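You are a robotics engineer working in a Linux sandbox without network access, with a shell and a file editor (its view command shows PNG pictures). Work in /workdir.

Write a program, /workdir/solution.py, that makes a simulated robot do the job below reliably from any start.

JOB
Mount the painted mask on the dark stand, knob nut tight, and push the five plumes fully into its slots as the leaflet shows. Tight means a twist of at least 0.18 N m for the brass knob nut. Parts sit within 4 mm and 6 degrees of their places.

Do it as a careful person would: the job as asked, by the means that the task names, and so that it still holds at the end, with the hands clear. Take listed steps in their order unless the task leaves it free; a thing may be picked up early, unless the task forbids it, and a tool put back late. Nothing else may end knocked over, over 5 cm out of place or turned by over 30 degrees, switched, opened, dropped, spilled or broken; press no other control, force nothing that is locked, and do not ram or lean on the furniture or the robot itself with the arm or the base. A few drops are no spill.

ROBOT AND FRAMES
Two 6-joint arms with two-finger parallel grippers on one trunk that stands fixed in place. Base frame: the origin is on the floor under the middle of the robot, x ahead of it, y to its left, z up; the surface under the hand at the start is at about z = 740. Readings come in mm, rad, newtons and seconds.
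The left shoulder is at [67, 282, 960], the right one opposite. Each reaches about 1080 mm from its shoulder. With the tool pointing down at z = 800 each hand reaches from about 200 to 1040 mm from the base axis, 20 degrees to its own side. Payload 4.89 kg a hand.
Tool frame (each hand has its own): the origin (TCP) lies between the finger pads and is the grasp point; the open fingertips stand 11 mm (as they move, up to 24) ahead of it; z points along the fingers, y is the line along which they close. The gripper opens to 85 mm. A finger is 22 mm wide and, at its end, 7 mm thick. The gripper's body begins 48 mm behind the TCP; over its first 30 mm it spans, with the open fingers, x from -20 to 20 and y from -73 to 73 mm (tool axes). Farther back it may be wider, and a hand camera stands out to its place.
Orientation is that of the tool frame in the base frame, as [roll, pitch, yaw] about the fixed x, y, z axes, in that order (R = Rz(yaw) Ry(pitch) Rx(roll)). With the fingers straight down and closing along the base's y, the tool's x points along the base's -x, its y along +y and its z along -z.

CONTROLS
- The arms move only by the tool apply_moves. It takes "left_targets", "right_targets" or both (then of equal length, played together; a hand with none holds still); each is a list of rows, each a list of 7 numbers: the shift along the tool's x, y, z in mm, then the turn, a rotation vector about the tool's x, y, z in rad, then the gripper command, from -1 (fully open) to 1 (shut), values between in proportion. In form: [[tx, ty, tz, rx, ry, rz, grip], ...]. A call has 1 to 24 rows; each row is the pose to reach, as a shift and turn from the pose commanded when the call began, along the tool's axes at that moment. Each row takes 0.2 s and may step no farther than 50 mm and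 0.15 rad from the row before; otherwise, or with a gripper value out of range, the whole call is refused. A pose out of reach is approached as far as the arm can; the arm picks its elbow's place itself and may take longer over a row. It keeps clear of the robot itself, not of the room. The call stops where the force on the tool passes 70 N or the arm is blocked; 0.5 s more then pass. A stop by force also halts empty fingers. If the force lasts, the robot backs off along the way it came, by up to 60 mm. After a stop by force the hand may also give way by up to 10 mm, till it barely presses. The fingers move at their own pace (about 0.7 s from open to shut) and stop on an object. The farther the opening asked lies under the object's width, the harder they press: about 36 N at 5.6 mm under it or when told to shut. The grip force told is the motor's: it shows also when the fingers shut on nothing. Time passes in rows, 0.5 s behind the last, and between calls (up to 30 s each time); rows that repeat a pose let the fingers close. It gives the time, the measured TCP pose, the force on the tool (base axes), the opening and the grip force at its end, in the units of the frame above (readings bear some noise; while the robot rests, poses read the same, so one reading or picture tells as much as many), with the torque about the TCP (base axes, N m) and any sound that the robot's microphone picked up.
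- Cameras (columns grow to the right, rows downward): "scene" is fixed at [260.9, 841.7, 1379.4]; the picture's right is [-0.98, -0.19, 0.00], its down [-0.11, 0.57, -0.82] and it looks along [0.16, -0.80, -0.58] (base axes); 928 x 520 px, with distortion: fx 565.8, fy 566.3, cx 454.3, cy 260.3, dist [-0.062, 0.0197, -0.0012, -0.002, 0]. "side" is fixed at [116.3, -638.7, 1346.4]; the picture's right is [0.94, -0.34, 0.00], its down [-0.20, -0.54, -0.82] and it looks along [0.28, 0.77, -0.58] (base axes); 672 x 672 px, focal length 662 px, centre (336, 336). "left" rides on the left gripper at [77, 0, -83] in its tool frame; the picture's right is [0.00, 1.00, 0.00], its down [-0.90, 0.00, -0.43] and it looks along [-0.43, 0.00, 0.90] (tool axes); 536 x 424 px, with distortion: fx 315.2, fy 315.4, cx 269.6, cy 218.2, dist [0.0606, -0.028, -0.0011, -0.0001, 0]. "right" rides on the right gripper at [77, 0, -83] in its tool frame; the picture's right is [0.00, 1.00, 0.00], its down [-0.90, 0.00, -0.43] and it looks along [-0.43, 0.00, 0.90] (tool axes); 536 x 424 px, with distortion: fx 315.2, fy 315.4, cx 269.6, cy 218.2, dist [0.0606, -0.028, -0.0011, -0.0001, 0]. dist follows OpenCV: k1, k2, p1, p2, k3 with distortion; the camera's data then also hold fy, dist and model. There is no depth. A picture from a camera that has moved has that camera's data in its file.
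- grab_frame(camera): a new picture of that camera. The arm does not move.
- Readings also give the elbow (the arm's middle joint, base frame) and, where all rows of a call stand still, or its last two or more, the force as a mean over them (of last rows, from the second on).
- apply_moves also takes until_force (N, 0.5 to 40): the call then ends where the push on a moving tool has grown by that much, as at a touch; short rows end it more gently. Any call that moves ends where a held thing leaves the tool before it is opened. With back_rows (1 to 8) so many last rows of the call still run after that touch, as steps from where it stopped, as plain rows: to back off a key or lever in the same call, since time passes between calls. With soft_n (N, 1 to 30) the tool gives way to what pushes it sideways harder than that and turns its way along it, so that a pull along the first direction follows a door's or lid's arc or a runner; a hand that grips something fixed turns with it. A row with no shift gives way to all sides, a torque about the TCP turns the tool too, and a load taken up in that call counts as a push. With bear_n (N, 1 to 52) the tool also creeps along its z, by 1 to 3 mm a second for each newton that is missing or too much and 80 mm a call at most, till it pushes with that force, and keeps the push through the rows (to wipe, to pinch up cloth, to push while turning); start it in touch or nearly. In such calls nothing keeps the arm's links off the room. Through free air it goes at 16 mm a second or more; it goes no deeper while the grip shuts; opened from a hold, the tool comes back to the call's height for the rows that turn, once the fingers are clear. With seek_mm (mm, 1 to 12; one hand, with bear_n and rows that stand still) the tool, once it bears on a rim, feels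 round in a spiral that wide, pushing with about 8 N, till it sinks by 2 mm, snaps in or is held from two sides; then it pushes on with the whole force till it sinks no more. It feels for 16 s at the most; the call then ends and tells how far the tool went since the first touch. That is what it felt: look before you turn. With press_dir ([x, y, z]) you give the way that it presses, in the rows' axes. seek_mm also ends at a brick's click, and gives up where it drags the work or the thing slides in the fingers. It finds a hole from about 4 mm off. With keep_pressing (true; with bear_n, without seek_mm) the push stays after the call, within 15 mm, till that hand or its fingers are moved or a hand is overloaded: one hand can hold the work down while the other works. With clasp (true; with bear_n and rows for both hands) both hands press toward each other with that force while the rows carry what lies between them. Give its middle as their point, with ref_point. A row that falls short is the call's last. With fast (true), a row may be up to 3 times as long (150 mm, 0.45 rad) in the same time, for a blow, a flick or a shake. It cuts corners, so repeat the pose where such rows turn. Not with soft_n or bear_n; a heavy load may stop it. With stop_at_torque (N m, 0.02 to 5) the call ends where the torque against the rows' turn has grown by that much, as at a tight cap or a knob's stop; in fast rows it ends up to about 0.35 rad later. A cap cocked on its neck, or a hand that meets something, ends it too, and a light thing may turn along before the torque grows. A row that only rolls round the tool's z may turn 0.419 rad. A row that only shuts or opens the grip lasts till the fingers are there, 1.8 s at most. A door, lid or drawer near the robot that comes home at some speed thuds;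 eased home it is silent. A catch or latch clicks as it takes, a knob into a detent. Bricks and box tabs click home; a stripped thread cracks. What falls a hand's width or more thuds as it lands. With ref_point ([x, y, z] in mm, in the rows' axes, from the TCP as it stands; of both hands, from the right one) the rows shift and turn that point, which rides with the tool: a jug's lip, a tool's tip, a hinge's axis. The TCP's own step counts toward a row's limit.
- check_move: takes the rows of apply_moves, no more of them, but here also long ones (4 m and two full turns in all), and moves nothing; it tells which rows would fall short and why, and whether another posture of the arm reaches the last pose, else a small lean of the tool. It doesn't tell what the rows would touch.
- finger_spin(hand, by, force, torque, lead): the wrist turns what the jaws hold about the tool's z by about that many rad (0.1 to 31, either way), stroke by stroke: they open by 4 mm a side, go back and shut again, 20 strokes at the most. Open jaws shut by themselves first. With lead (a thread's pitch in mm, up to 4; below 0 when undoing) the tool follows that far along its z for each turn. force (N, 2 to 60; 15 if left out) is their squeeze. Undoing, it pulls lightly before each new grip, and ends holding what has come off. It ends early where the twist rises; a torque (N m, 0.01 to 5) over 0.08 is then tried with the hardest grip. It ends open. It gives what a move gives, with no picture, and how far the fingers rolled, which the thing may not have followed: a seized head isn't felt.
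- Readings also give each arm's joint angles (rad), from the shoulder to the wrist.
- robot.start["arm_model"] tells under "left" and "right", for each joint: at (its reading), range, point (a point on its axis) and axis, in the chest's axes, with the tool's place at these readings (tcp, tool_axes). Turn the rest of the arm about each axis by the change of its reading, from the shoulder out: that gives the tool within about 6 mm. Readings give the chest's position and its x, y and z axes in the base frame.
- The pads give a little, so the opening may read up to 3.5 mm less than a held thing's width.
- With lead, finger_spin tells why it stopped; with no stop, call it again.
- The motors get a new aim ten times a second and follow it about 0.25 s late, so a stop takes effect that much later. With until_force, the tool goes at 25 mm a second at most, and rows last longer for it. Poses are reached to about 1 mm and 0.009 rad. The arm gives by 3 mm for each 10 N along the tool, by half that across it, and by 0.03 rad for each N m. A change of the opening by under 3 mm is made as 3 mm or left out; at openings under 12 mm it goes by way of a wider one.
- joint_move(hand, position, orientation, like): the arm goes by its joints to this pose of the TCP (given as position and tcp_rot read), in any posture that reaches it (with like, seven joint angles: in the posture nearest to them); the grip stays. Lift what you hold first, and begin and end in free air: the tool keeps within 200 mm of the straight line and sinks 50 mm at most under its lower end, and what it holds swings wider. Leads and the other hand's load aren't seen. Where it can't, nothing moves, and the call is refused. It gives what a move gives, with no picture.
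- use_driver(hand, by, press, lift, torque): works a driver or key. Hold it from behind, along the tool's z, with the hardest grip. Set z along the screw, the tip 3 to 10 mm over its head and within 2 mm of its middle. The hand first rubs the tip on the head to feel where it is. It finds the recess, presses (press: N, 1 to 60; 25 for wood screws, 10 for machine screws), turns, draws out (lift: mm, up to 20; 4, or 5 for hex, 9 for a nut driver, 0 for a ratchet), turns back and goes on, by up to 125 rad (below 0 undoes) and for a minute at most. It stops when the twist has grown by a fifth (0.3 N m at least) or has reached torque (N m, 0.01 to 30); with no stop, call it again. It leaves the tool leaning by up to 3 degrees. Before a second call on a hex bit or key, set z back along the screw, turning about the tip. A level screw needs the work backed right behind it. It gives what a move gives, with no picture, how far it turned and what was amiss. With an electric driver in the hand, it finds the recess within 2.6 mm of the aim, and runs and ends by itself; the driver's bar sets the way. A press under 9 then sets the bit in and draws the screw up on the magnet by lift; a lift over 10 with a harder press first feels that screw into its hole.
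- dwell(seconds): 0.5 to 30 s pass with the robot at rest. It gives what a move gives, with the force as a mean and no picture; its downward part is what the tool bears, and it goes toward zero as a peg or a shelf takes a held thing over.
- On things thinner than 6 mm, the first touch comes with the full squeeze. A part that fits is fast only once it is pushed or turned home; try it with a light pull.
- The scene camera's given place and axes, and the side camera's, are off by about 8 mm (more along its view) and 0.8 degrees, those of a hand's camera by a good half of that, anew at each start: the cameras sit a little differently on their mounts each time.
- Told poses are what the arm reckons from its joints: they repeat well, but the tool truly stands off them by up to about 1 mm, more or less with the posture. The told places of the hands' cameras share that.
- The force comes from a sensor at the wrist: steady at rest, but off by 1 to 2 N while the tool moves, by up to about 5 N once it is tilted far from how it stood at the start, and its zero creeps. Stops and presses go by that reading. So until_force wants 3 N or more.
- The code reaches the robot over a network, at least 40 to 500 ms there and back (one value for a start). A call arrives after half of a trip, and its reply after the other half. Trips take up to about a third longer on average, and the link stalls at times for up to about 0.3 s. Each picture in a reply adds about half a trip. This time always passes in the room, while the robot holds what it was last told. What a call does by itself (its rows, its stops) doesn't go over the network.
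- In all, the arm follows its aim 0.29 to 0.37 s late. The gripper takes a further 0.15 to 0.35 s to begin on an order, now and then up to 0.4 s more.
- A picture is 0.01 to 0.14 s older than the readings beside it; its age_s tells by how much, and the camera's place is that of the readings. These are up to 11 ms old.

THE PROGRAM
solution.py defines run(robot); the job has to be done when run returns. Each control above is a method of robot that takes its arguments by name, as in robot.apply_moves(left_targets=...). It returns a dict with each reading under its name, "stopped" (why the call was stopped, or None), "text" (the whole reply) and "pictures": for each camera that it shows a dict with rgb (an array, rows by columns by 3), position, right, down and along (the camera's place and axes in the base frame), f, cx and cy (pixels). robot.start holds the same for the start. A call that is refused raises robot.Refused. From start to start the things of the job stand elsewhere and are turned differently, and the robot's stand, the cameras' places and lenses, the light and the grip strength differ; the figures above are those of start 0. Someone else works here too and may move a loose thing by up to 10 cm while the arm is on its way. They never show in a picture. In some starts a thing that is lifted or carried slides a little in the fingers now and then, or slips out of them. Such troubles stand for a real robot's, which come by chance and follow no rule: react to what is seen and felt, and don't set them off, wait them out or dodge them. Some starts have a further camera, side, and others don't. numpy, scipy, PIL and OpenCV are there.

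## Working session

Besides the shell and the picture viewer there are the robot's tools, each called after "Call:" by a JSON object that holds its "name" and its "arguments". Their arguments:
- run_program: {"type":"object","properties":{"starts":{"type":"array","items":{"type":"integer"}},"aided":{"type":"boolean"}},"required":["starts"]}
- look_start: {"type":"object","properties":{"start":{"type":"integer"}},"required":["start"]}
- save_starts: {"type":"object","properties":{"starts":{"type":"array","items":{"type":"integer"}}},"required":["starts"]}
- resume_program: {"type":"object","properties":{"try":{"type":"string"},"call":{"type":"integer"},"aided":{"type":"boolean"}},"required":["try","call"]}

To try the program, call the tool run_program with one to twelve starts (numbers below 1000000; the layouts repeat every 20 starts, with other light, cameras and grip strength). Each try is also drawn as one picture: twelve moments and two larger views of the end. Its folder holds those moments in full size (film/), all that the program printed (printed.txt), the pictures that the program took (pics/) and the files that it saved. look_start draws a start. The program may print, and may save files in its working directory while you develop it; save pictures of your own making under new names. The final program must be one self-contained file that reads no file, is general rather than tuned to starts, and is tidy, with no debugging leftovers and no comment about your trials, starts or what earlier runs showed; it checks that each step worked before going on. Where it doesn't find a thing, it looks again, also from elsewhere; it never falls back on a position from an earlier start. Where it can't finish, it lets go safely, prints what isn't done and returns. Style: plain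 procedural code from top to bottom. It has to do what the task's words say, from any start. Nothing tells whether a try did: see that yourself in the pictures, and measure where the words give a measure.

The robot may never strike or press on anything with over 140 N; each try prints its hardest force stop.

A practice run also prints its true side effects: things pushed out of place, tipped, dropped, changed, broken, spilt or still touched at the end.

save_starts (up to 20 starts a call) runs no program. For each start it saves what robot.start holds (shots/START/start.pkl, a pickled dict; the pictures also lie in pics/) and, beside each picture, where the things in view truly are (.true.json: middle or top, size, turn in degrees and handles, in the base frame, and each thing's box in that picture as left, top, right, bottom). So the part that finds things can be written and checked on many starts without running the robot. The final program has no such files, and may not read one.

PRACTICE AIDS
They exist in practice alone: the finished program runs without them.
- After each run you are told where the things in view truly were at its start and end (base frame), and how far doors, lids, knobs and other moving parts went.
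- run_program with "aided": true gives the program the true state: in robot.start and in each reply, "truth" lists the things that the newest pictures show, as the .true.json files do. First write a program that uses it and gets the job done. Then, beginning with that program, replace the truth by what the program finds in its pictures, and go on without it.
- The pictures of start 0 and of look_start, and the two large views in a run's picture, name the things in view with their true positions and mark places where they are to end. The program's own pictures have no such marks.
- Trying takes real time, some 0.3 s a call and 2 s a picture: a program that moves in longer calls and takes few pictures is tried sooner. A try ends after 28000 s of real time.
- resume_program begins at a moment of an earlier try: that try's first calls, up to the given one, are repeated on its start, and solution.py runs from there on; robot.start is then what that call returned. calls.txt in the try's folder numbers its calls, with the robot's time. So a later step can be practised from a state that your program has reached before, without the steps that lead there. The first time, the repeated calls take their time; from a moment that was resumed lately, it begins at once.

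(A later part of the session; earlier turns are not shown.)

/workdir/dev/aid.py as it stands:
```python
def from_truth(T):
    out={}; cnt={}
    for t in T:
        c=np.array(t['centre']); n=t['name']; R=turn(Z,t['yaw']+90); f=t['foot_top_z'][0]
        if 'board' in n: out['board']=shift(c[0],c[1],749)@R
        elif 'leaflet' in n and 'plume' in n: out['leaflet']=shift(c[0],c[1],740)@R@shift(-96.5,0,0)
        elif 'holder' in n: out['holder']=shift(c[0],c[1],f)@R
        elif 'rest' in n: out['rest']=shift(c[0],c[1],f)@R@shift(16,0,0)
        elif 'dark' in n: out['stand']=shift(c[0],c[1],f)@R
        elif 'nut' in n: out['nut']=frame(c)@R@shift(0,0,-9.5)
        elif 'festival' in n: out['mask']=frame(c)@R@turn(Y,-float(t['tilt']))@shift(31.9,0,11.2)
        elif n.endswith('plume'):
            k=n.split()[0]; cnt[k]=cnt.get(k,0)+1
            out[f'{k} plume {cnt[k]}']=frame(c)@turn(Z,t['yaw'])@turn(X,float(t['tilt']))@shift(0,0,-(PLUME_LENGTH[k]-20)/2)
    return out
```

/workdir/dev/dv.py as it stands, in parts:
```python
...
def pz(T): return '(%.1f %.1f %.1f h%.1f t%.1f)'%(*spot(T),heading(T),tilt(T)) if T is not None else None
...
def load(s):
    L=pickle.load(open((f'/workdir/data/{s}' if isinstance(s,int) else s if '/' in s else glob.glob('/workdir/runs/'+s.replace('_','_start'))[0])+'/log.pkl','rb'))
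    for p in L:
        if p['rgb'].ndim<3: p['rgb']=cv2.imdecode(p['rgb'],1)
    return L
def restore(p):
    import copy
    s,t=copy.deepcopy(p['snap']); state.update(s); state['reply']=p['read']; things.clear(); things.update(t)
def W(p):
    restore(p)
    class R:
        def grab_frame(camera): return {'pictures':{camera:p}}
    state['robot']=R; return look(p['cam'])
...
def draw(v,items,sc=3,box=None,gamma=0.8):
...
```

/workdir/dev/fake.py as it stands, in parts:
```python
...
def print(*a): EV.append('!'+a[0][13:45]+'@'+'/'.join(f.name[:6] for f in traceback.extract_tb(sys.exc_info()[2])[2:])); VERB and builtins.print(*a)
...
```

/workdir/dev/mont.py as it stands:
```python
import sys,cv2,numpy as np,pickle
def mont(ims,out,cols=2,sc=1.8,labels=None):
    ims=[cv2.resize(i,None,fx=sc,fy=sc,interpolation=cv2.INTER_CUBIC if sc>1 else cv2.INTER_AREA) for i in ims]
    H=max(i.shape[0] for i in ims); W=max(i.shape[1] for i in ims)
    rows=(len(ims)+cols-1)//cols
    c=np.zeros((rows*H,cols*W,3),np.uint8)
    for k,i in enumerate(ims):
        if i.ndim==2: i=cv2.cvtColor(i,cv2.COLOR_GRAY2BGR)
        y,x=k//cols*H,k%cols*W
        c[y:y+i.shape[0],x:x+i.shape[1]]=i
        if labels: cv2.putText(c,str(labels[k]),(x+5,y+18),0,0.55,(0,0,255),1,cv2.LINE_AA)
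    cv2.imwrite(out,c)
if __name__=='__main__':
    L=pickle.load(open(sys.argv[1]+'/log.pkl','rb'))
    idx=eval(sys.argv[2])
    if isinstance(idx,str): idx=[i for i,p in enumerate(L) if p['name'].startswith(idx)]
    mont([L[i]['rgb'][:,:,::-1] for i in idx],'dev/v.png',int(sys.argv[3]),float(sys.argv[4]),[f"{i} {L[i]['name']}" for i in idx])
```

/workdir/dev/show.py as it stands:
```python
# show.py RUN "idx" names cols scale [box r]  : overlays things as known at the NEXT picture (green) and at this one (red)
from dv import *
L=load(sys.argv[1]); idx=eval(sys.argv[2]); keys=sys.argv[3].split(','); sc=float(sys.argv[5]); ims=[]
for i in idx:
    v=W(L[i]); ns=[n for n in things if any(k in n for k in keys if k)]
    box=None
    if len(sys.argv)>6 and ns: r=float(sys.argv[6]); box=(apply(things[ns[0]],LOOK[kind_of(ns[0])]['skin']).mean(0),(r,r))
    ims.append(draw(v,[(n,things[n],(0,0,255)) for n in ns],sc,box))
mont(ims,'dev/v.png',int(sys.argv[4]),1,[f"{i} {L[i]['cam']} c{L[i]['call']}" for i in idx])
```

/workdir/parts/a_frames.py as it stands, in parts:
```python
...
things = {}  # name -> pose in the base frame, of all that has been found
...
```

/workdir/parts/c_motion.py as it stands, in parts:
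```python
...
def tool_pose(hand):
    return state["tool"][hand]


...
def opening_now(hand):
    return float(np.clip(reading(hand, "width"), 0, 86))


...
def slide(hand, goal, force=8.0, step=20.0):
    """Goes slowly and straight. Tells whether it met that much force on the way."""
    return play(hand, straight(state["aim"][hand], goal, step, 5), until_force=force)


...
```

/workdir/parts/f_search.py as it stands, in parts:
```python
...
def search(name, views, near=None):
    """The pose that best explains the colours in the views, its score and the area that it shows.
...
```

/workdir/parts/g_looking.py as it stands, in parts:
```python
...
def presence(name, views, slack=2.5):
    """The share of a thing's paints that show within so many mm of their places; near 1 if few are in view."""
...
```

```bash
cd /workdir; grep -v "search\|mount " runs/012_start23/out.txt | cut -c1-170 | sed 's/apply_ //; s/until_force/uf/; s/stopped in row//; s/ (left hand)//; s/ (right hand)//; s/  */ /g' | uniq | head -150; tail -1 runs/012_start*/out.txt
```

```text
 48 c34 ===== mount_mask ()
 78 c42 measure stand l16,l17,l18 (493.4 188.7 748.4 h-3.0 t0.1) [-1.2 -0.8 -0.6 r 0.1 0.1 -6.7] f0.38 p0.99
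 93 c49 measure mask l19,l20,l21 (470.1 454.9 830.3 h1.9 t1.1) [-0.4 -1.1 2.3 r 0.5 -3.6 0.0] f0.38 p0.77
 107 c55 took left mask grip 8 cost 0.0 w 26.0 25.6 F [1.2, 0.7, 0.5] tool (470.4 455.2 857.3 h-178.1 t178.7) [0.9 0.2 0.0 r 0.0 -0.2 0.0] f0.39
 138 c68 measure stand r24,r25 (493.2 187.9 748.9 h-3.8 t0.2) [-0.1 -0.8 0.5 r 0.0 0.0 -0.8] f0.57 p0.93
 138 c68 load mask r24,r25 [-1.2 -0.4 -1.9 r 0.3 0.5 0.4] f0.39 p0.95
 141 c70 * left uf=10 [494.7, 188.1, 889.2] F [0.7, -0.4, 0.8] w 26.0 3: touch 
 144 c70 offset mask [0.2 0.2 -0.6 r 0.6 -0.1 0.1]
 159 c79 measure mask l26,l27,l28 (493.8 188.5 862.4 h-4.7 t2.4) [0.1 0.6 2.0 r -1.0 -2.4 -0.9] f0.41 p0.83
 159 c79 offset mask [0.2 0.8 1.4 r -0.4 -2.5 -0.8]
 159 c79 ===== screw_nut_on ()
 159 c79 offset nut [-203.0 228.6 -120.2 r 36.9 11.6 -172.2]
 173 c84 measure nut l29,l30 (308.0 429.4 749.0 h0.0 t1.3) [7.1 2.8 -0.0 r 43.4 9.2 -173.7] f0.44 p1.00
 188 c90 took left nut grip 196 cost 1.5 w 28.0 25.7 F [0.4, 0.2, 0.1] tool (316.0 432.9 778.1 h-149.5 t156.5) [-0.2 -0.7 -0.9 r 0.2 0.1 0.0] f0.45
 210 c100 measure mask r33,r34 (493.8 187.7 861.7 h-4.6 t2.2) [0.1 -0.8 -0.7 r 0.0 0.2 0.0] f0.38 p0.90
 210 c100 load nut r33,r34 [0.6 -0.7 0.3 r -1.5 -3.0 -0.0] f0.45 p0.99
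 212 c102 * left uf=4 [500.2, 191.7, 921.4] F [0.6, -0.4, -0.5] w 28.0 2: touch 
 214 c102 offset nut [-0.3 0.1 10.0 r 0.4 0.1 -0.2]
 214 c103 * left bear_n=8 seek_mm=3 [501.1, 192.5, 915.1] F [-0.8, -4.7, 7.6] w 28.0 ['the left tool went since the first touch: [-0.3, 0.7, -1.0]']
 231 c103 offset nut [0.5 0.6 3.7 r -0.0 0.0 1.5]
 247 c111 measure mask l35,l36 (493.6 189.4 862.4 h-3.4 t2.4) [-0.4 1.7 0.7 r 0.3 -0.3 1.2] f0.35 p0.92
 247 c111 offset nut [0.7 -0.0 4.7 r -0.2 0.8 -0.0]
 268 c120 * right uf=4 [523.1, 134.1, 788.8] F [0.6, 1.3, 1.9] w 0.0 1: touch 
 269 c120 touched right stand (523.1 134.1 788.8 h-150.3 t140.0) dz -4.4
 269 c121 * right bear_n=20 keep_pressing=True [523.1, 134.2, 788.6] F [-1.3, -5.2, 19.5] w 0.0 
 275 c123 * finger left by=30 force=15 torque=0.3 lead=1 [492.8, 189.9, 911.5] F [-0.4, -0.1, 0.6] w 42.0 ['fingers rolled: 18.5', 'strokes: 7']
 343 c125 * finger left by=30 force=15 torque=0.3 lead=1 [492.9, 191.0, 909.0] F [-0.4, 0.1, 0.2] w 42.0 ['fingers rolled: 15.708', 'strokes: 6']
 409 c127 * finger left by=30 force=15 torque=0.3 lead=1 [492.0, 191.7, 910.2] F [0.2, 0.1, 0.1] w 42.0 ['fingers rolled: 7.278', 'strokes: 7']
 473 c129 * finger left by=30 force=15 torque=0.3 lead=1 [492.4, 191.5, 914.0] F [-0.3, 0.0, 0.3] w 42.0 the twist at the wrist rose to the torque asked for ['finger
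 558 c139 measure mask l38,l39 (493.6 191.9 861.8 h-3.4 t0.3) [-0.2 2.5 -0.5 r 0.1 2.7 0.0] f0.33 p0.89
 558 c139 offset nut [-0.3 -0.7 -1.0 r -0.6 -1.6 -0.0]
 558 c139 confirm nut l38,l39 f0.38
 558 c139 ===== push_plume_in (0, 'purple')
 558 c139 offset purple plume [-167.9 47.8 -135.9 r -84.1 55.4 -45.9]
 568 c144 measure purple plume l40,l41 (387.6 31.5 756.7 h21.0 t92.8) [-0.3 1.5 2.0 r 4.1 1.2 -2.3] f0.48 p1.00
 598 c156 took right purple plume grip 55 cost 1.8 w 13.6 25.8 F [0.7, -0.4, 1.3] tool (379.1 35.4 779.1 h-69.0 t164.1) [0.1 0.8 -0.4 r -0.0 -0.0 -15.8] f0.43
 618 c165 load purple plume l43,r44 [-0.4 2.1 1.1 r 2.4 1.2 1.0] f0.34 p0.98
 629 c169 took left purple plume grip 1 cost 0.0 w 2.0 19.9 F [0.8, -0.3, 0.1] tool (561.4 52.4 987.5 h-30.3 t131.1) [-1.0 1.8 0.6 r 2.6 1.2 1.0] f0.34
 662 c182 measure mask r46,r47 (493.4 190.8 861.2 h-3.4 t0.4) [-0.1 -1.2 -0.6 r 0.1 0.1 -0.1] f0.39 p0.90
 662 c182 load purple plume r46,r47 [-0.5 0.1 -0.6 r 0.2 -1.3 -0.3] f0.56 p1.00
 679 c190 * right uf=4 [518.2, 136.7, 789.3] F [0.3, 0.9, 1.7] w 0.0 1: touch 
 681 c190 touched right stand (518.2 136.7 789.3 h-150.2 t140.1) dz -1.6
 681 c191 * right bear_n=20 keep_pressing=True [518.2, 136.7, 789.0] F [-1.0, -7.8, 19.3] w 0.0 
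 683 c192 * left uf=8 [447.3, 196.0, 983.5] F [0.3, 0.0, 0.9] w 2.0 2: touch 
 686 c192 offset purple plume [0.6 -0.5 0.2 r -0.2 -0.3 -0.1]
 686 c193 * left bear_n=18 [447.8, 196.1, 983.2] F [-2.4, 2.3, 19.8] w 2.0 
 688 c193 offset purple plume [0.7 -1.0 -0.1 r -0.2 -0.3 -0.1]
 710 c204 measure mask l49,l50 (493.4 191.8 861.7 h-3.4 t0.4) [-0.1 1.0 0.5 r -0.2 -0.0 0.0] f0.34 p0.86
 710 c204 offset purple plume [0.0 -0.0 0.4 r -0.0 0.2 0.1]
 710 c204 confirm purple plume l49,l50 f0.49
 710 c204 ===== push_plume_in (22, 'pink')
 710 c204 offset pink plume 1 [39.4 158.9 -158.6 r -28.0 -84.2 85.7]
 710 c204 offset pink plume 2 [-253.7 52.5 -44.0 r -72.3 -27.5 65.1]
 724 c211 measure pink plume 2 r51,r52 (378.9 -40.6 755.7 h146.6 t93.0) [0.0 -0.7 0.3 r -1.8 0.5 -3.7] f0.58 p1.00
 747 c220 took left pink plume 2 grip 11 cost 0.0 w 13.2 25.8 F [0.1, 0.0, 0.7] tool (375.1 -45.6 775.7 h56.4 t176.3) [-0.2 -0.1 -0.8 r -0.2 0.3 -0.2] f0.54
 767 c229 load pink plume 2 l54,r55 [-0.0 -0.2 0.3 r 0.0 -0.0 1.0] f0.44 p0.99
 776 c233 took right pink plume 2 grip 0 cost 0.0 w 2.0 19.4 F [1.0, 1.4, 0.4] tool (444.1 -71.2 941.5 h39.0 t129.3) [-0.8 -0.3 -0.2 r -0.2 0.1 0.9] f0.44
 806 c245 measure mask l57,l58 (493.4 191.5 861.5 h-3.4 t0.2) [0.0 -0.2 -0.2 r 0.1 -0.1 0.0] f0.38 p0.91
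 806 c245 load pink plume 2 l57,l58 [2.2 0.7 0.0 r -0.1 -0.3 0.9] f0.49 p0.99
 824 c253 * left uf=4 [543.6, 166.4, 793.8] F [0.6, -0.1, 0.8] w 0.0 1: touch 
 825 c253 touched left stand (543.6 166.4 793.8 h-179.9 t140.0) dz 3.2
 825 c254 * left bear_n=20 keep_pressing=True [543.4, 166.5, 793.6] F [1.5, 2.4, 20.1] w 0.0 
 828 c255 * right uf=8 [444.7, 144.1, 961.0] F [1.0, -0.6, 1.3] w 2.0 2: touch 
 830 c255 offset pink plume 2 [0.2 0.0 0.2 r 0.1 -0.0 -0.1]
 830 c256 * right bear_n=18 [444.9, 145.0, 961.2] F [-2.6, -9.9, 16.7] w 2.0 
 833 c256 offset pink plume 2 [1.1 -0.1 0.0 r 0.1 -0.0 0.1]
 868 c272 measure mask r60,r61 (493.4 191.1 861.1 h-3.3 t0.2) [0.0 -0.5 -0.3 r -0.0 -0.1 0.1] f0.38 p0.92
 868 c272 offset pink plume 2 [0.3 0.1 0.5 r 0.5 1.0 0.2]
 868 c272 confirm pink plume 2 r60,r61 f0.58
 868 c272 ===== push_plume_in (-22, 'pink')
 868 c272 offset pink plume 1 [102.4 159.2 -99.9 r -65.7 -116.8 78.0]
 886 c279 measure pink plume 1 l62,l63 (292.1 279.0 754.8 h-148.9 t92.8) [-0.3 3.8 1.6 r 4.3 -0.8 6.3] f0.53 p1.00
 910 c289 took right pink plume 1 grip 30 cost 0.6 w 12.8 26.4 F [0.8, 0.2, 0.1] tool (296.8 272.5 777.3 h-58.7 t177.6) [-0.3 -0.3 1.1 r 0.6 -0.2 0.2] f0.63
 935 c300 load pink plume 1 l65,r66 [-0.0 0.2 -0.3 r -0.7 0.2 -0.4] f0.47 p1.00
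 944 c304 took left pink plume 1 grip 0 cost 0.0 w 2.0 18.9 F [0.8, -1.0, 1.1] tool (546.2 43.4 945.2 h179.4 t137.4) [0.4 -0.5 -0.5 r -0.7 -0.0 -0.1] f0.47
 977 c318 measure mask r68,r69 (493.2 191.1 861.0 h-3.3 t0.1) [-0.1 0.1 -0.1 r 0.0 -0.1 0.0] f0.38 p0.92
 977 c318 load pink plume 1 r68,r69 [-1.1 -0.1 -0.1 r -0.2 -0.1 0.3] f0.51 p1.00
 996 c327 * right uf=4 [549.6, 181.0, 789.8] F [1.3, 1.0, 1.2] w 0.0 1: touch 
 997 c327 touched right stand (549.6 181.0 789.8 h-119.8 t140.1) dz -0.4
 997 c328 * right bear_n=20 keep_pressing=True [549.7, 181.1, 789.3] F [1.9, -5.2, 19.9] w 0.0 
1000 c329 * left uf=8 [448.8, 242.4, 961.0] F [1.9, 1.1, 1.1] w 2.0 2: touch 
1002 c329 offset pink plume 1 [-0.8 -0.3 -0.0 r -0.6 -0.4 -0.3]
1002 c330 * left bear_n=18 [449.3, 242.2, 960.9] F [-0.7, 9.1, 15.4] w 2.0 
1005 c330 offset pink plume 1 [-0.6 -0.6 -0.2 r -0.5 -0.6 -0.3]
1036 c345 measure mask l71,l72 (493.2 192.1 861.6 h-3.5 t0.1) [-0.1 1.0 0.6 r 0.1 0.1 -0.2] f0.36 p0.94
1036 c345 offset pink plume 1 [-0.3 1.1 0.5 r 3.0 -0.5 1.7]
1036 c345 confirm pink plume 1 l71,l72 f0.47
1036 c345 ===== push_plume_in (44, 'yellow')
1036 c345 offset yellow plume 1 [-231.7 124.0 53.6 r 104.9 54.7 -8.5]
1036 c345 offset yellow plume 2 [-338.0 -12.6 148.8 r -89.4 60.3 18.8]
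1049 c352 measure yellow plume 2 r73,r74 (434.3 -187.1 755.5 h-119.8 t93.4) [-0.4 -4.8 1.3 r 0.5 7.2 172.8] f0.52 p1.00
1078 c363 took left yellow plume 2 grip 383 cost 0.0 w 13.2 26.3 F [0.3, -0.4, 0.8] tool (428.3 -183.4 775.4 h149.9 t177.5) [-0.2 -0.0 0.2 r -0.9 -0.3 0.0] f0.60
1096 c372 load yellow plume 2 l76,r77 [0.1 0.5 -0.5 r 0.8 -0.3 0.8] f0.45 p1.00
1106 c376 took right yellow plume 2 grip 0 cost 0.0 w 2.0 19.4 F [0.4, 0.9, 1.1] tool (447.3 -134.5 949.1 h-164.2 t126.5) [-0.1 0.0 -0.6 r 0.8 -0.3 0.7] f0.45
1138 c390 measure mask l79,l80 (494.1 191.7 861.3 h-3.5 t0.3) [0.9 -0.3 -0.4 r -0.1 0.2 -0.0] f0.36 p0.93
1138 c390 load yellow plume 2 l79,l80 [0.1 0.4 0.0 r -0.4 0.4 1.4] f0.50 p1.00
1152 c397 * left uf=4 [524.6, 142.7, 793.7] F [1.3, -0.4, 0.8] w 0.0 1: touch 
1153 c397 touched left stand (524.6 142.7 793.7 h150.4 t140.0) dz 2.6
1153 c398 * left bear_n=20 keep_pressing=True [524.5, 142.7, 793.5] F [2.5, -0.9, 19.7] w 0.0 
1156 c399 * right uf=8 [442.6, 114.0, 924.4] F [0.7, -0.1, 0.6] w 2.0 2: touch 
1158 c399 offset yellow plume 2 [0.4 0.6 0.3 r -0.2 -0.1 0.1]
1158 c400 * right bear_n=18 [442.8, 114.2, 924.3] F [-2.7, -13.0, 12.0] w 2.0 
1160 c400 offset yellow plume 2 [0.6 0.4 0.1 r -0.2 -0.2 0.2]
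1194 c414 measure mask r82,r83 (493.7 191.5 860.6 h-3.1 t0.4) [-0.4 -0.2 -0.7 r 0.1 0.1 0.4] f0.37 p0.94
1194 c414 offset yellow plume 2 [0.2 0.0 0.6 r 0.0 0.3 -0.5]
1194 c414 confirm yellow plume 2 r82,r83 f0.48
1194 c414 ===== push_plume_in (-44, 'yellow')
1194 c414 offset yellow plume 1 [-113.1 125.7 -279.0 r 77.0 -9.5 62.8]
1205 c420 measure yellow plume 1 r84,r85 (307.5 -36.3 755.6 h119.3 t93.9) [0.8 -1.0 0.5 r -3.2 -0.8 -6.7] f0.56 p1.00
1218 c425 took right yellow plume 1 grip 382 cost 0.0 w 13.2 26.2 F [0.8, 0.2, 0.5] tool (313.6 -33.0 775.7 h-150.9 t176.3) [-0.2 0.3 -0.4 r -0.2 -0.2 -0.1] f0.56
1237 c434 load yellow plume 1 l87,r88 [0.0 -1.4 1.4 r 0.4 -0.2 -0.2] f0.43 p1.00
1240 c436 * left uf=6 [396.0, 27.6, 963.1] F [1.4, 2.1, 1.2] w 27.2 1: touch 
1244 c437 !!! Trouble: the fingers met something on their way to the yellow plume 1.
1252 c440 ===== push_plume_in (-44, 'yellow')
1252 c440 offset yellow plume 1 [-182.4 31.8 -192.6 r -13.9 -2.8 99.2]
1263 c446 load yellow plume 1 l89,r90 [-0.1 2.4 -1.6 r 11.7 -0.1 -0.3] f0.46 p1.00
1269 c450 load yellow plume 1 l91,r92 [0.0 0.9 -1.1 r 0.3 -0.0 0.8] f0.44 p1.00
1279 c454 took left yellow plume 1 grip 5 cost 0.2 w 2.0 19.4 F [2.4, -1.0, -0.5] tool (499.9 50.7 915.4 h134.2 t112.1) [0.6 2.8 -3.1 r 11.8 -0.3 0.2] f0.44
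1315 c471 measure mask r94,r95 (493.5 191.6 860.9 h-3.2 t0.3) [-0.2 0.0 0.2 r -0.2 -0.1 -0.1] f0.37 p0.93
1315 c471 load yellow plume 1 r94,r95 [-0.2 0.0 1.7 r 0.1 0.4 0.2] f0.52 p1.00
1326 c477 * right uf=4 [549.8, 181.4, 789.6] F [1.0, 0.8, 1.1] w 0.0 1: touch 
1327 c477 touched right stand (549.8 181.4 789.6 h-120.0 t140.2) dz -0.3
1327 c478 * right bear_n=20 keep_pressing=True [549.8, 181.4, 789.3] F [2.2, -4.6, 19.5] w 0.0 
1330 c479 * left uf=8 [451.2, 276.7, 918.8] F [2.9, 0.0, 0.3] w 2.0 2: touch 
1332 c479 offset yellow plume 1 [0.4 -0.0 0.2 r 0.3 0.0 0.2]
1332 c480 * left bear_n=18 [451.5, 276.0, 917.5] F [-0.1, 11.4, 16.6] w 2.0 
1334 c480 offset yellow plume 1 [0.3 0.4 -1.2 r 0.3 -0.3 0.1]
1367 c494 measure mask l97,l98 (493.4 192.3 861.5 h-3.4 t0.2) [-0.1 0.7 0.7 r 0.2 -0.1 -0.2] f0.35 p0.92
1367 c494 offset yellow plume 1 [0.3 -0.2 0.2 r -0.6 -0.1 -0.2]
1367 c494 confirm yellow plume 1 l97,l98 f0.47
1367 c494 ===== check_whole ()
1399 c508 measure mask l99,l100,l101 (493.7 192.4 861.6 h-3.5 t0.3) [0.3 0.1 0.1 r 0.1 0.1 -0.0] f0.37 p0.92
1399 c508 lose nut is not where it was (493.4 192.3 881.0 h-3.5 t0.7) pic 101
1399 c508 !!! Trouble: the nut is not where it was.
1407 c511 ===== screw_nut_on ()
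1502 c568 !!! Trouble: the nut is nowhere to be seen.
1516 c572 ===== screw_nut_on ()
1614 c629 !!! Trouble: the nut is nowhere to be seen.
1624 c631 ===== screw_nut_on ()
1720 c687 !!! Trouble: the nut is nowhere to be seen.
1733 c690 ===== screw_nut_on ()
1828 c745 !!! Trouble: the nut is nowhere to be seen.
1841 c749 ===== screw_nut_on ()
1937 c805 !!! Trouble: the nut is nowhere to be seen.
1953 c808 ===== screw_nut_on ()
2053 c865 !!! Trouble: the nut is nowhere to be seen.
2061 c867 ===== screw_nut_on ()
2166 c926 !!! Trouble: the nut is nowhere to be seen.
2174 c928 !!! Not done: tighten the nut.
2174 c928 !!! Not done: check the whole.tail: option used in invalid context -- 1
```

```bash
cd /workdir && export OMP_NUM_THREADS=1 OPENBLAS_NUM_THREADS=1 && cat > dev/lg.sh <<'E'
#!/bin/bash
# lg.sh RUN_START from to
f=$(ls -d /workdir/runs/${1/_/_start})/out.txt
awk -v a=$2 -v b=$3 '{c=substr($2,2)+0; if (c>=a && c<=b) print}' $f | sed -E 's/^ *[0-9]+ //; s/apply_ //; s/until_force/uf/; s/stopped in row//; s/ \((left|right) hand\)//; s/  */ /g; s/ plume//; s/-0\.0\b/0/g; s/\.0\b//g; s/,//g' | cut -c1-170 | uniq
E
chmod +x dev/lg.sh; for s in 21 23 32; do tail -n1 runs/012_start$s/out.txt; done; dev/lg.sh 012_32 34 240 | grep -v "search [pybl]"; python3 dev/show.py 012_23 "[99,100,101,87,88,89]" "nut,yellow plume 1" 3 1
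```

```text
2266 c884 END real 2441 cpu 223 pictures 201
2174 c928 END real 2178 cpu 245 pictures 291
 746 c320 END real 612 cpu 115 pictures 75
c36 search stand (533.5 167.1 749 h130.6 t0) q0.85 a114753
c36 search holder (491.3 -86.1 749 h-179.6 t0) q0.76 a143096
c36 search mask (528.3 404.2 826.9 h-0.7 t0.5) q0.26 a44361
c36 search rest (526.3 402.4 749 h3.1 t0) q0.33 a66927
c36 search nut (349.7 353.2 750.5 h17.9 t8.2) q0.84 a3651
c36 ===== mount_mask ()
c41 lose stand is not where it was (533.5 167.1 749 h130.6 t0) pic 17
c41 !!! Trouble: the stand is not where it was.
c49 search stand (513.3 251.5 749 h118.6 t0) q0.80 a49254
c49 ===== mount_mask ()
c56 measure stand l21l22l23 (513 251.4 747.8 h90.5 t0.1) [0 0.4 -1.2 r 0.1 0 -28.1] f0.39 p0.99
c63 measure mask l24l25l26 (527 402.8 828.8 h0.3 t1.1) [-1.4 -1.4 1.9 r 0.3 -1.4 1] f0.35 p0.78
c69 took left mask grip 8 cost 0 w 26 43.5 F [-0.5 0.4 0.4] tool (526.3 403 855.5 h-179.8 t178.9) [-0.2 0.1 -0.3 r 0 0 -0.1] f0.34
c81 measure stand r29r30 (513.4 251.4 749.8 h88.9 t0.3) [0.1 -0.5 2.1 r 0.2 -0.2 -1.6] f0.40 p0.99
c81 load mask r29r30 [-0.3 -0.1 0.8 r 0.3 0.3 0.1] f0.35 p0.90
c83 * left uf=10 [513.9 250.9 902.7] F [-1.8 -0.1 1.2] w 26 3: touch 
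c83 offset mask [-0.6 -0.2 14.6 r 0.2 0.3 0.2]
c84 * left bear_n=12 [514.5 251 889.9] F [-1.3 -0.2 0] w 26 
c84 offset mask [0.2 -0.3 1.8 r -0.1 0 0.1]
c85 !!! Trouble: the mask does not go down the peg.
c86 ===== mount_mask ()
c94 load mask l31r32 [0.2 0.2 -1 r 0 0.7 -0.1] f0.27 p0.77
c98 took right mask grip 141 cost 2 w 22 43.4 F [-0.8 -1.2 -1.2] tool (483.8 -161.3 1030.4 h-127.3 t83.3) [0.3 -0.7 -1.4 r -0.2 0.9 -0.1] f0.27
c107 load mask l33r34 [-0.6 0.2 2.6 r -0.1 -1.6 0] f0.28 p0.88
c112 took left mask grip 17 cost 0.2 w 26 43.8 F [-4.4 1.7 -2.3] tool (489.9 33.9 990.3 h-92.4 t103) [-0.6 0.2 1.4 r -0.1 -1.5 -0.1] f0.28
c127 measure stand r36r37 (513.7 251.9 748.4 h88.6 t0.5) [0.5 -0.3 -1.4 r 0.2 0.2 -0.3] f0.55 p0.99
c127 load mask r36r37 [-0.8 -0.6 -0.5 r 0.5 1.2 0.4] f0.33 p0.91
c129 * left uf=10 [510.1 251 902.8] F [-0.7 0 -0.4] w 26 3: touch 
c129 offset mask [0.2 0.4 15.4 r 0.2 0.1 0]
c130 * left bear_n=12 [511.1 251.1 887.6] F [-2.3 2 12.5] w 26 
c130 offset mask [-1.3 0.3 0.3 r 0.2 0.9 -0.1]
c140 measure mask l38l39l40 (516.4 251.7 861 h177 t2.3) [-0.4 -0.1 0.3 r -0.7 -2.7 -1.6] f0.35 p0.80
c140 offset mask [-1.7 0.2 0.6 r -0.5 -1.8 -1.7]
c140 ===== screw_nut_on ()
c140 offset nut [167.2 -91.6 -138 r -11.3 9.3 -158.8]
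c146 measure nut l41l42 (350.4 353.8 748.7 h0 t1.2) [0.6 0.6 -1.8 r 6.7 4.7 -17.7] f0.42 p1.00
c151 took left nut grip 56 cost 0 w 27.9 43.8 F [-1 0 0.1] tool (349.4 353.2 775.3 h180 t178.8) [-0.5 -0.2 -0.7 r -0.2 -0.2 0] f0.41
c163 measure mask r45r46 (515.5 251.8 861.4 h177.3 t2.3) [0.9 -0.1 0.4 r 0 0.1 0.3] f0.34 p0.88
c163 load nut r45r46 [-1.4 0.1 1.2 r -0.8 0.9 0] f0.36 p1.00
c165 * left uf=4 [518.3 250.7 916.8] F [-1.8 0.1 0.2] w 27.9 2: touch 
c165 offset nut [-0.4 0 9.2 r 0.1 0.1 -0.1]
c166 * left [519.1 250 916.8] F [-1.1 0 0.8] w 45.9 ['heard: thud thud']
c173 measure mask l47l48 (517 251.3 861.4 h176.8 t2.5) [-1.5 0.4 0.1 r 1.1 -0.1 -0.5] f0.33 p0.89
c173 lose nut is not where it was (516.4 248.5 883.9 h176.8 t1.4) pic 48
c173 !!! Trouble: the nut is not where it was.
c177 ===== screw_nut_on ()
c183 search nut (382.7 298 752 h5.7 t7.8) q0.99 a2202
c183 offset nut [132.1 -40.3 -134.6 r -15 -3.3 -170.4]
c188 measure nut l52l53 (387.7 296.4 775.5 h-94.8 t95.6) [8 -1.6 22.7 r 60.9 -76.4 -76.2] f0.24 p0.98
c188 lose nut does not look as it should (387.7 296.4 775.5 h-94.8 t95.6) pic 53
c188 !!! Trouble: the nut does not look as it should.
c190 ===== screw_nut_on ()
c196 search nut (380.1 292.9 754.8 h-147.2 t14.9) q0.98 a1982
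c196 offset nut [134.5 -35.1 -131.9 r -5.9 16.3 36]
c201 measure nut l57l58 (389.4 295.5 757.9 h-85.6 t88.7) [-9.7 2.8 0.7 r 72.5 35.2 57.8] f0.24 p0.98
c214 !!! Trouble: the fingers did not close on the nut as planned.
c218 ===== screw_nut_on ()
c218 offset nut [124.5 -39.1 -129 r 65.9 75.8 74.1]
c224 measure nut l60l61 (389.2 287.8 760.1 h-98.1 t81) [8.5 2.8 2 r -7.6 -12.5 -0.5] f0.24 p0.98
c238 !!! Trouble: the fingers did not close on the nut as planned.
```

View /workdir/dev/v.png

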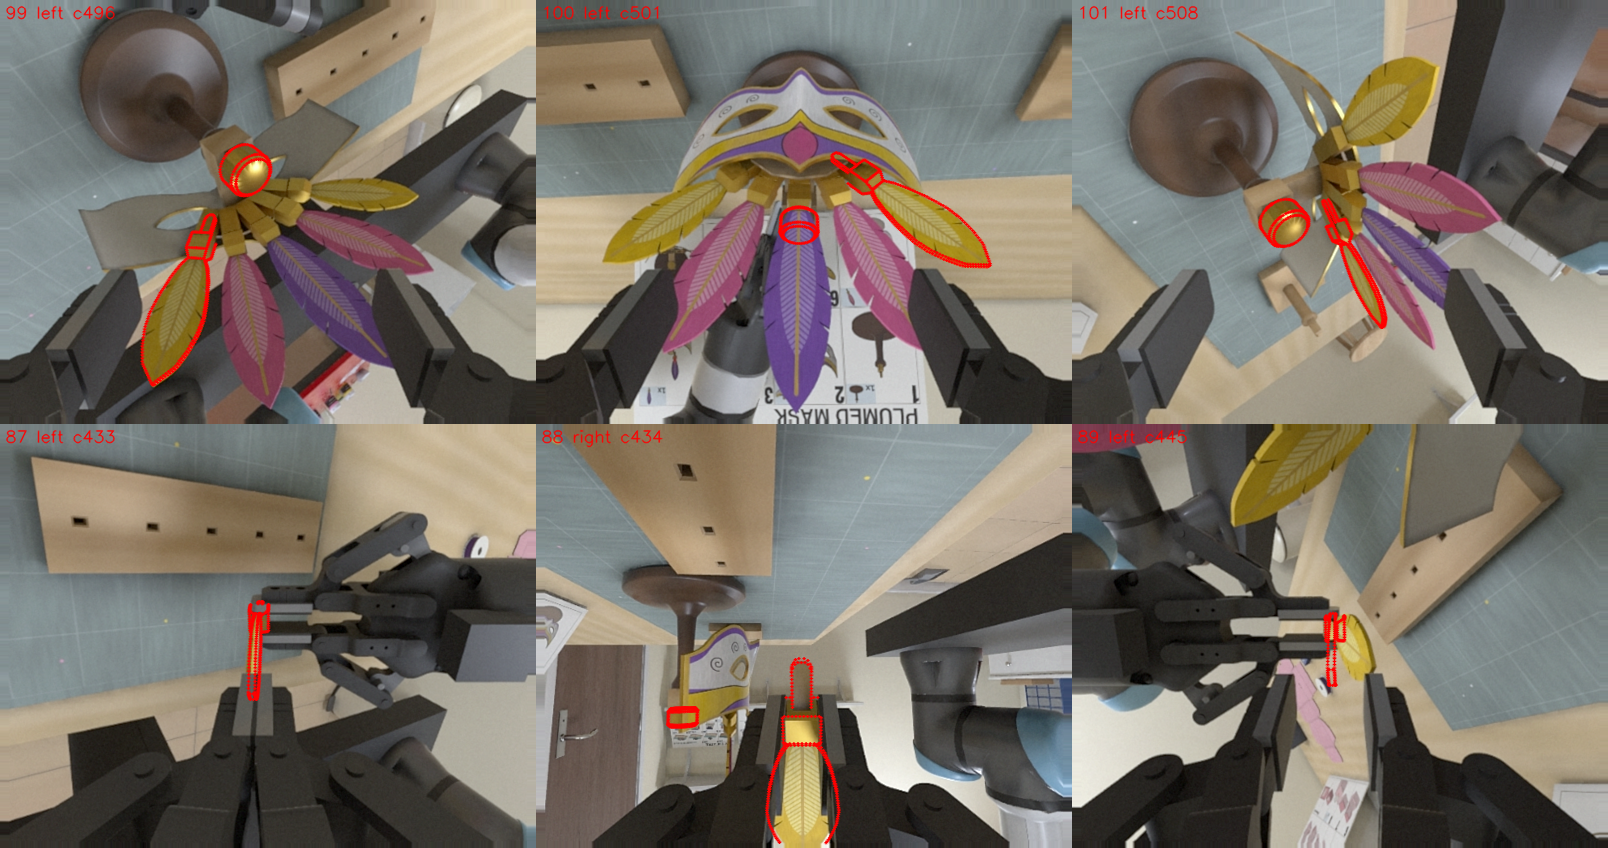

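```bash
cd /workdir && export OMP_NUM_THREADS=1 OPENBLAS_NUM_THREADS=1 && python3 dev/show.py 012_32 "[52,53,57,58,59,60,61,62,63,64,65,66]" "nut" 6 2 65; python3 - <<'E'
import sys; sys.path.insert(0,'dev')
from dv import *
L=load('012_32')
for i in range(57,70): restore(L[i]); print(i,L[i]['read']['time'],pz(things['nut']),pz(tool_pose(L[i]['cam'])),opening_now(L[i]['cam']))
E
```

```text
57 438.0 (380.1 292.9 754.8 h-147.2 t14.9) (351.4 310.6 896.8 h-129.4 t162.0) 84.9
58 442.0 (380.1 292.9 754.8 h-147.2 t14.9) (392.7 329.3 810.6 h-64.6 t143.7) 84.9
59 464.8 (389.4 295.5 757.9 h-85.6 t88.7) (382.5 295.1 825.2 h4.4 t178.7) 46.5
60 493.7 (390.4 296.4 757.3 h-85.5 t88.6) (385.0 328.5 889.8 h169.3 t162.1) 84.9
61 499.6 (390.4 296.4 757.3 h-85.5 t88.6) (399.9 309.6 814.7 h-88.1 t160.3) 84.9
62 522.3 (389.2 287.8 760.1 h-98.1 t81.0) (364.7 291.5 827.6 h-8.0 t166.5) 36.0
63 547.8 (389.9 287.8 759.9 h-98.2 t80.9) (377.7 321.8 893.9 h-178.7 t162.1) 84.9
64 554.4 (389.9 287.8 759.9 h-98.2 t80.9) (399.3 326.4 807.9 h-69.5 t143.5) 84.9
65 571.8 (392.7 296.7 757.0 h-91.9 t84.7) (390.0 297.1 825.9 h178.2 t174.9) 36.0
66 598.8 (390.9 296.8 756.1 h-91.8 t84.9) (381.1 330.2 889.8 h175.8 t162.4) 84.9
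67 605.6 (390.9 296.8 756.1 h-91.8 t84.9) (403.5 330.5 802.8 h-75.9 t143.5) 84.9
68 623.0 (376.5 300.6 757.3 h94.1 t80.3) (401.1 303.0 829.2 h-176.0 t167.4) 45.9
69 647.4 (376.3 299.3 757.1 h94.1 t80.4) (391.5 332.6 891.1 h168.4 t162.0) 84.9
```

View /workdir/dev/v.png

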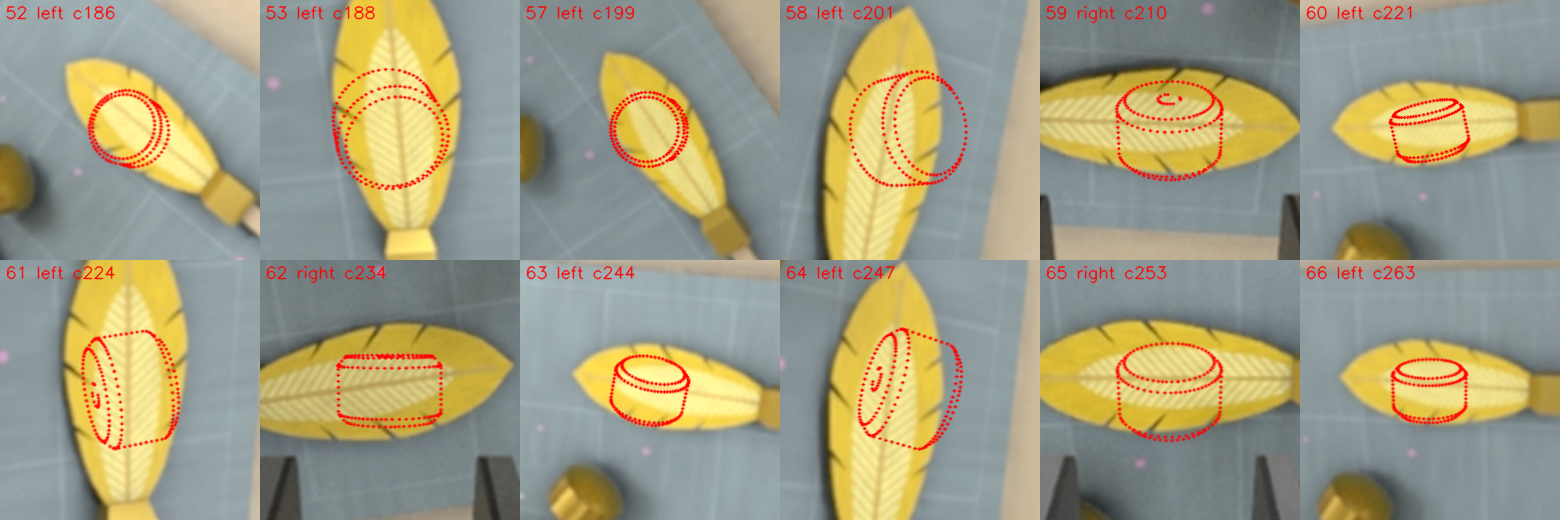

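```bash
cd /workdir && export OMP_NUM_THREADS=1 OPENBLAS_NUM_THREADS=1 && grep lose runs/012_start21/out.txt | awk '{print $2,$4,$(NF-6),$(NF-5),$(NF-3),$NF}' | tr '\n' ';'; echo; dev/lg.sh 012_21 440 470; cat > dev/t29.py <<'E'
from dv import *
import re
L=load(sys.argv[1]); ims=[];lab=[]
for l in open(glob.glob('runs/'+sys.argv[1].replace('_','_start'))[0]+'/out.txt'):
    m=re.search(r'lose (.*?) (is not|does not).* pic (\d+)',l)
    if m and len(ims)<8:
        n,i=m[1],int(m[3]); v=W(L[i]); ims.append(draw(v,[(n,things[n],(0,0,255))],.7,gamma=1)); lab.append('%d %s %.2f'%(i,n,presence(n,[v],5)))
mont(ims,'dev/v.png',4,1,lab)
E
python3 dev/t29.py 012_21
```

```text
c89 nut (338.5 262.2 h52.0 30;c205 rest (514.9 372.6 h3.0 53;c318 rest (516.3 376.0 h2.4 72;c359 rest (515.9 373.5 h2.4 80;c398 rest (515.5 374.5 h1.9 88;c488 rest (515.8 374.1 h0.8 108;c507 rest (515.7 375.7 h1.7 113;c691 rest (515.9 374.3 h2.1 148;c705 rest (515.9 374.9 h2.7 153;c709 holder (496.9 -120.2 h2.0 154;c763 rest (516.1 373.5 h2.1 170;c768 holder (497.9 -114.8 h2.1 171;c824 rest (515.6 375.6 h1.3 187;c868 rest (515.9 374.4 h1.9 195;c882 rest (515.8 374.4 h2.0 200;
c447 measure mask r96r97 (481.9 132.3 861.6 h-41.2 t0.1) [-1.8 -0.2 0.2 r 0.1 -0.2 -1.2] f0.39 p0.92
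c447 offset pink 2 [-0.3 0 0.8 r -1.8 -2.3 0.5]
c447 confirm pink 2 r96r97 f0.61
c447 ===== push_plume_in (-22 'pink')
c447 offset pink 1 [-29.2 -203.1 -154.8 r -65.7 43.4 -73.7]
c453 measure pink 1 r98r99 (556.8 -16.1 756.6 h-28.9 t93.2) [-1 -0.1 3.3 r 0.4 0.5 4.4] f0.54 p1.00
c460 took right pink 1 grip 11 cost 0 w 13.2 24.1 F [0.6 1 1] tool (560.3 -10.5 776.8 h-118.9 t176.7) [0.5 -0.3 -0.6 r 0 -0.1 -0.1] f0.56
c465 load pink 1 l101r102 [-0.2 0.8 0.4 r 2.6 1.1 0] f0.47 p0.99
c467 * left uf=6 [594.2 -17 972.3] F [-1.3 -2.7 3.3] w 27.1 1: touch 
c468 !!! Trouble: the fingers met something on their way to the pink 1.
c469 ===== push_plume_in (-22 'pink')
c469 offset pink 1 [-98.7 -261.7 -67.5 r -14.5 -2.9 -73.5]
```

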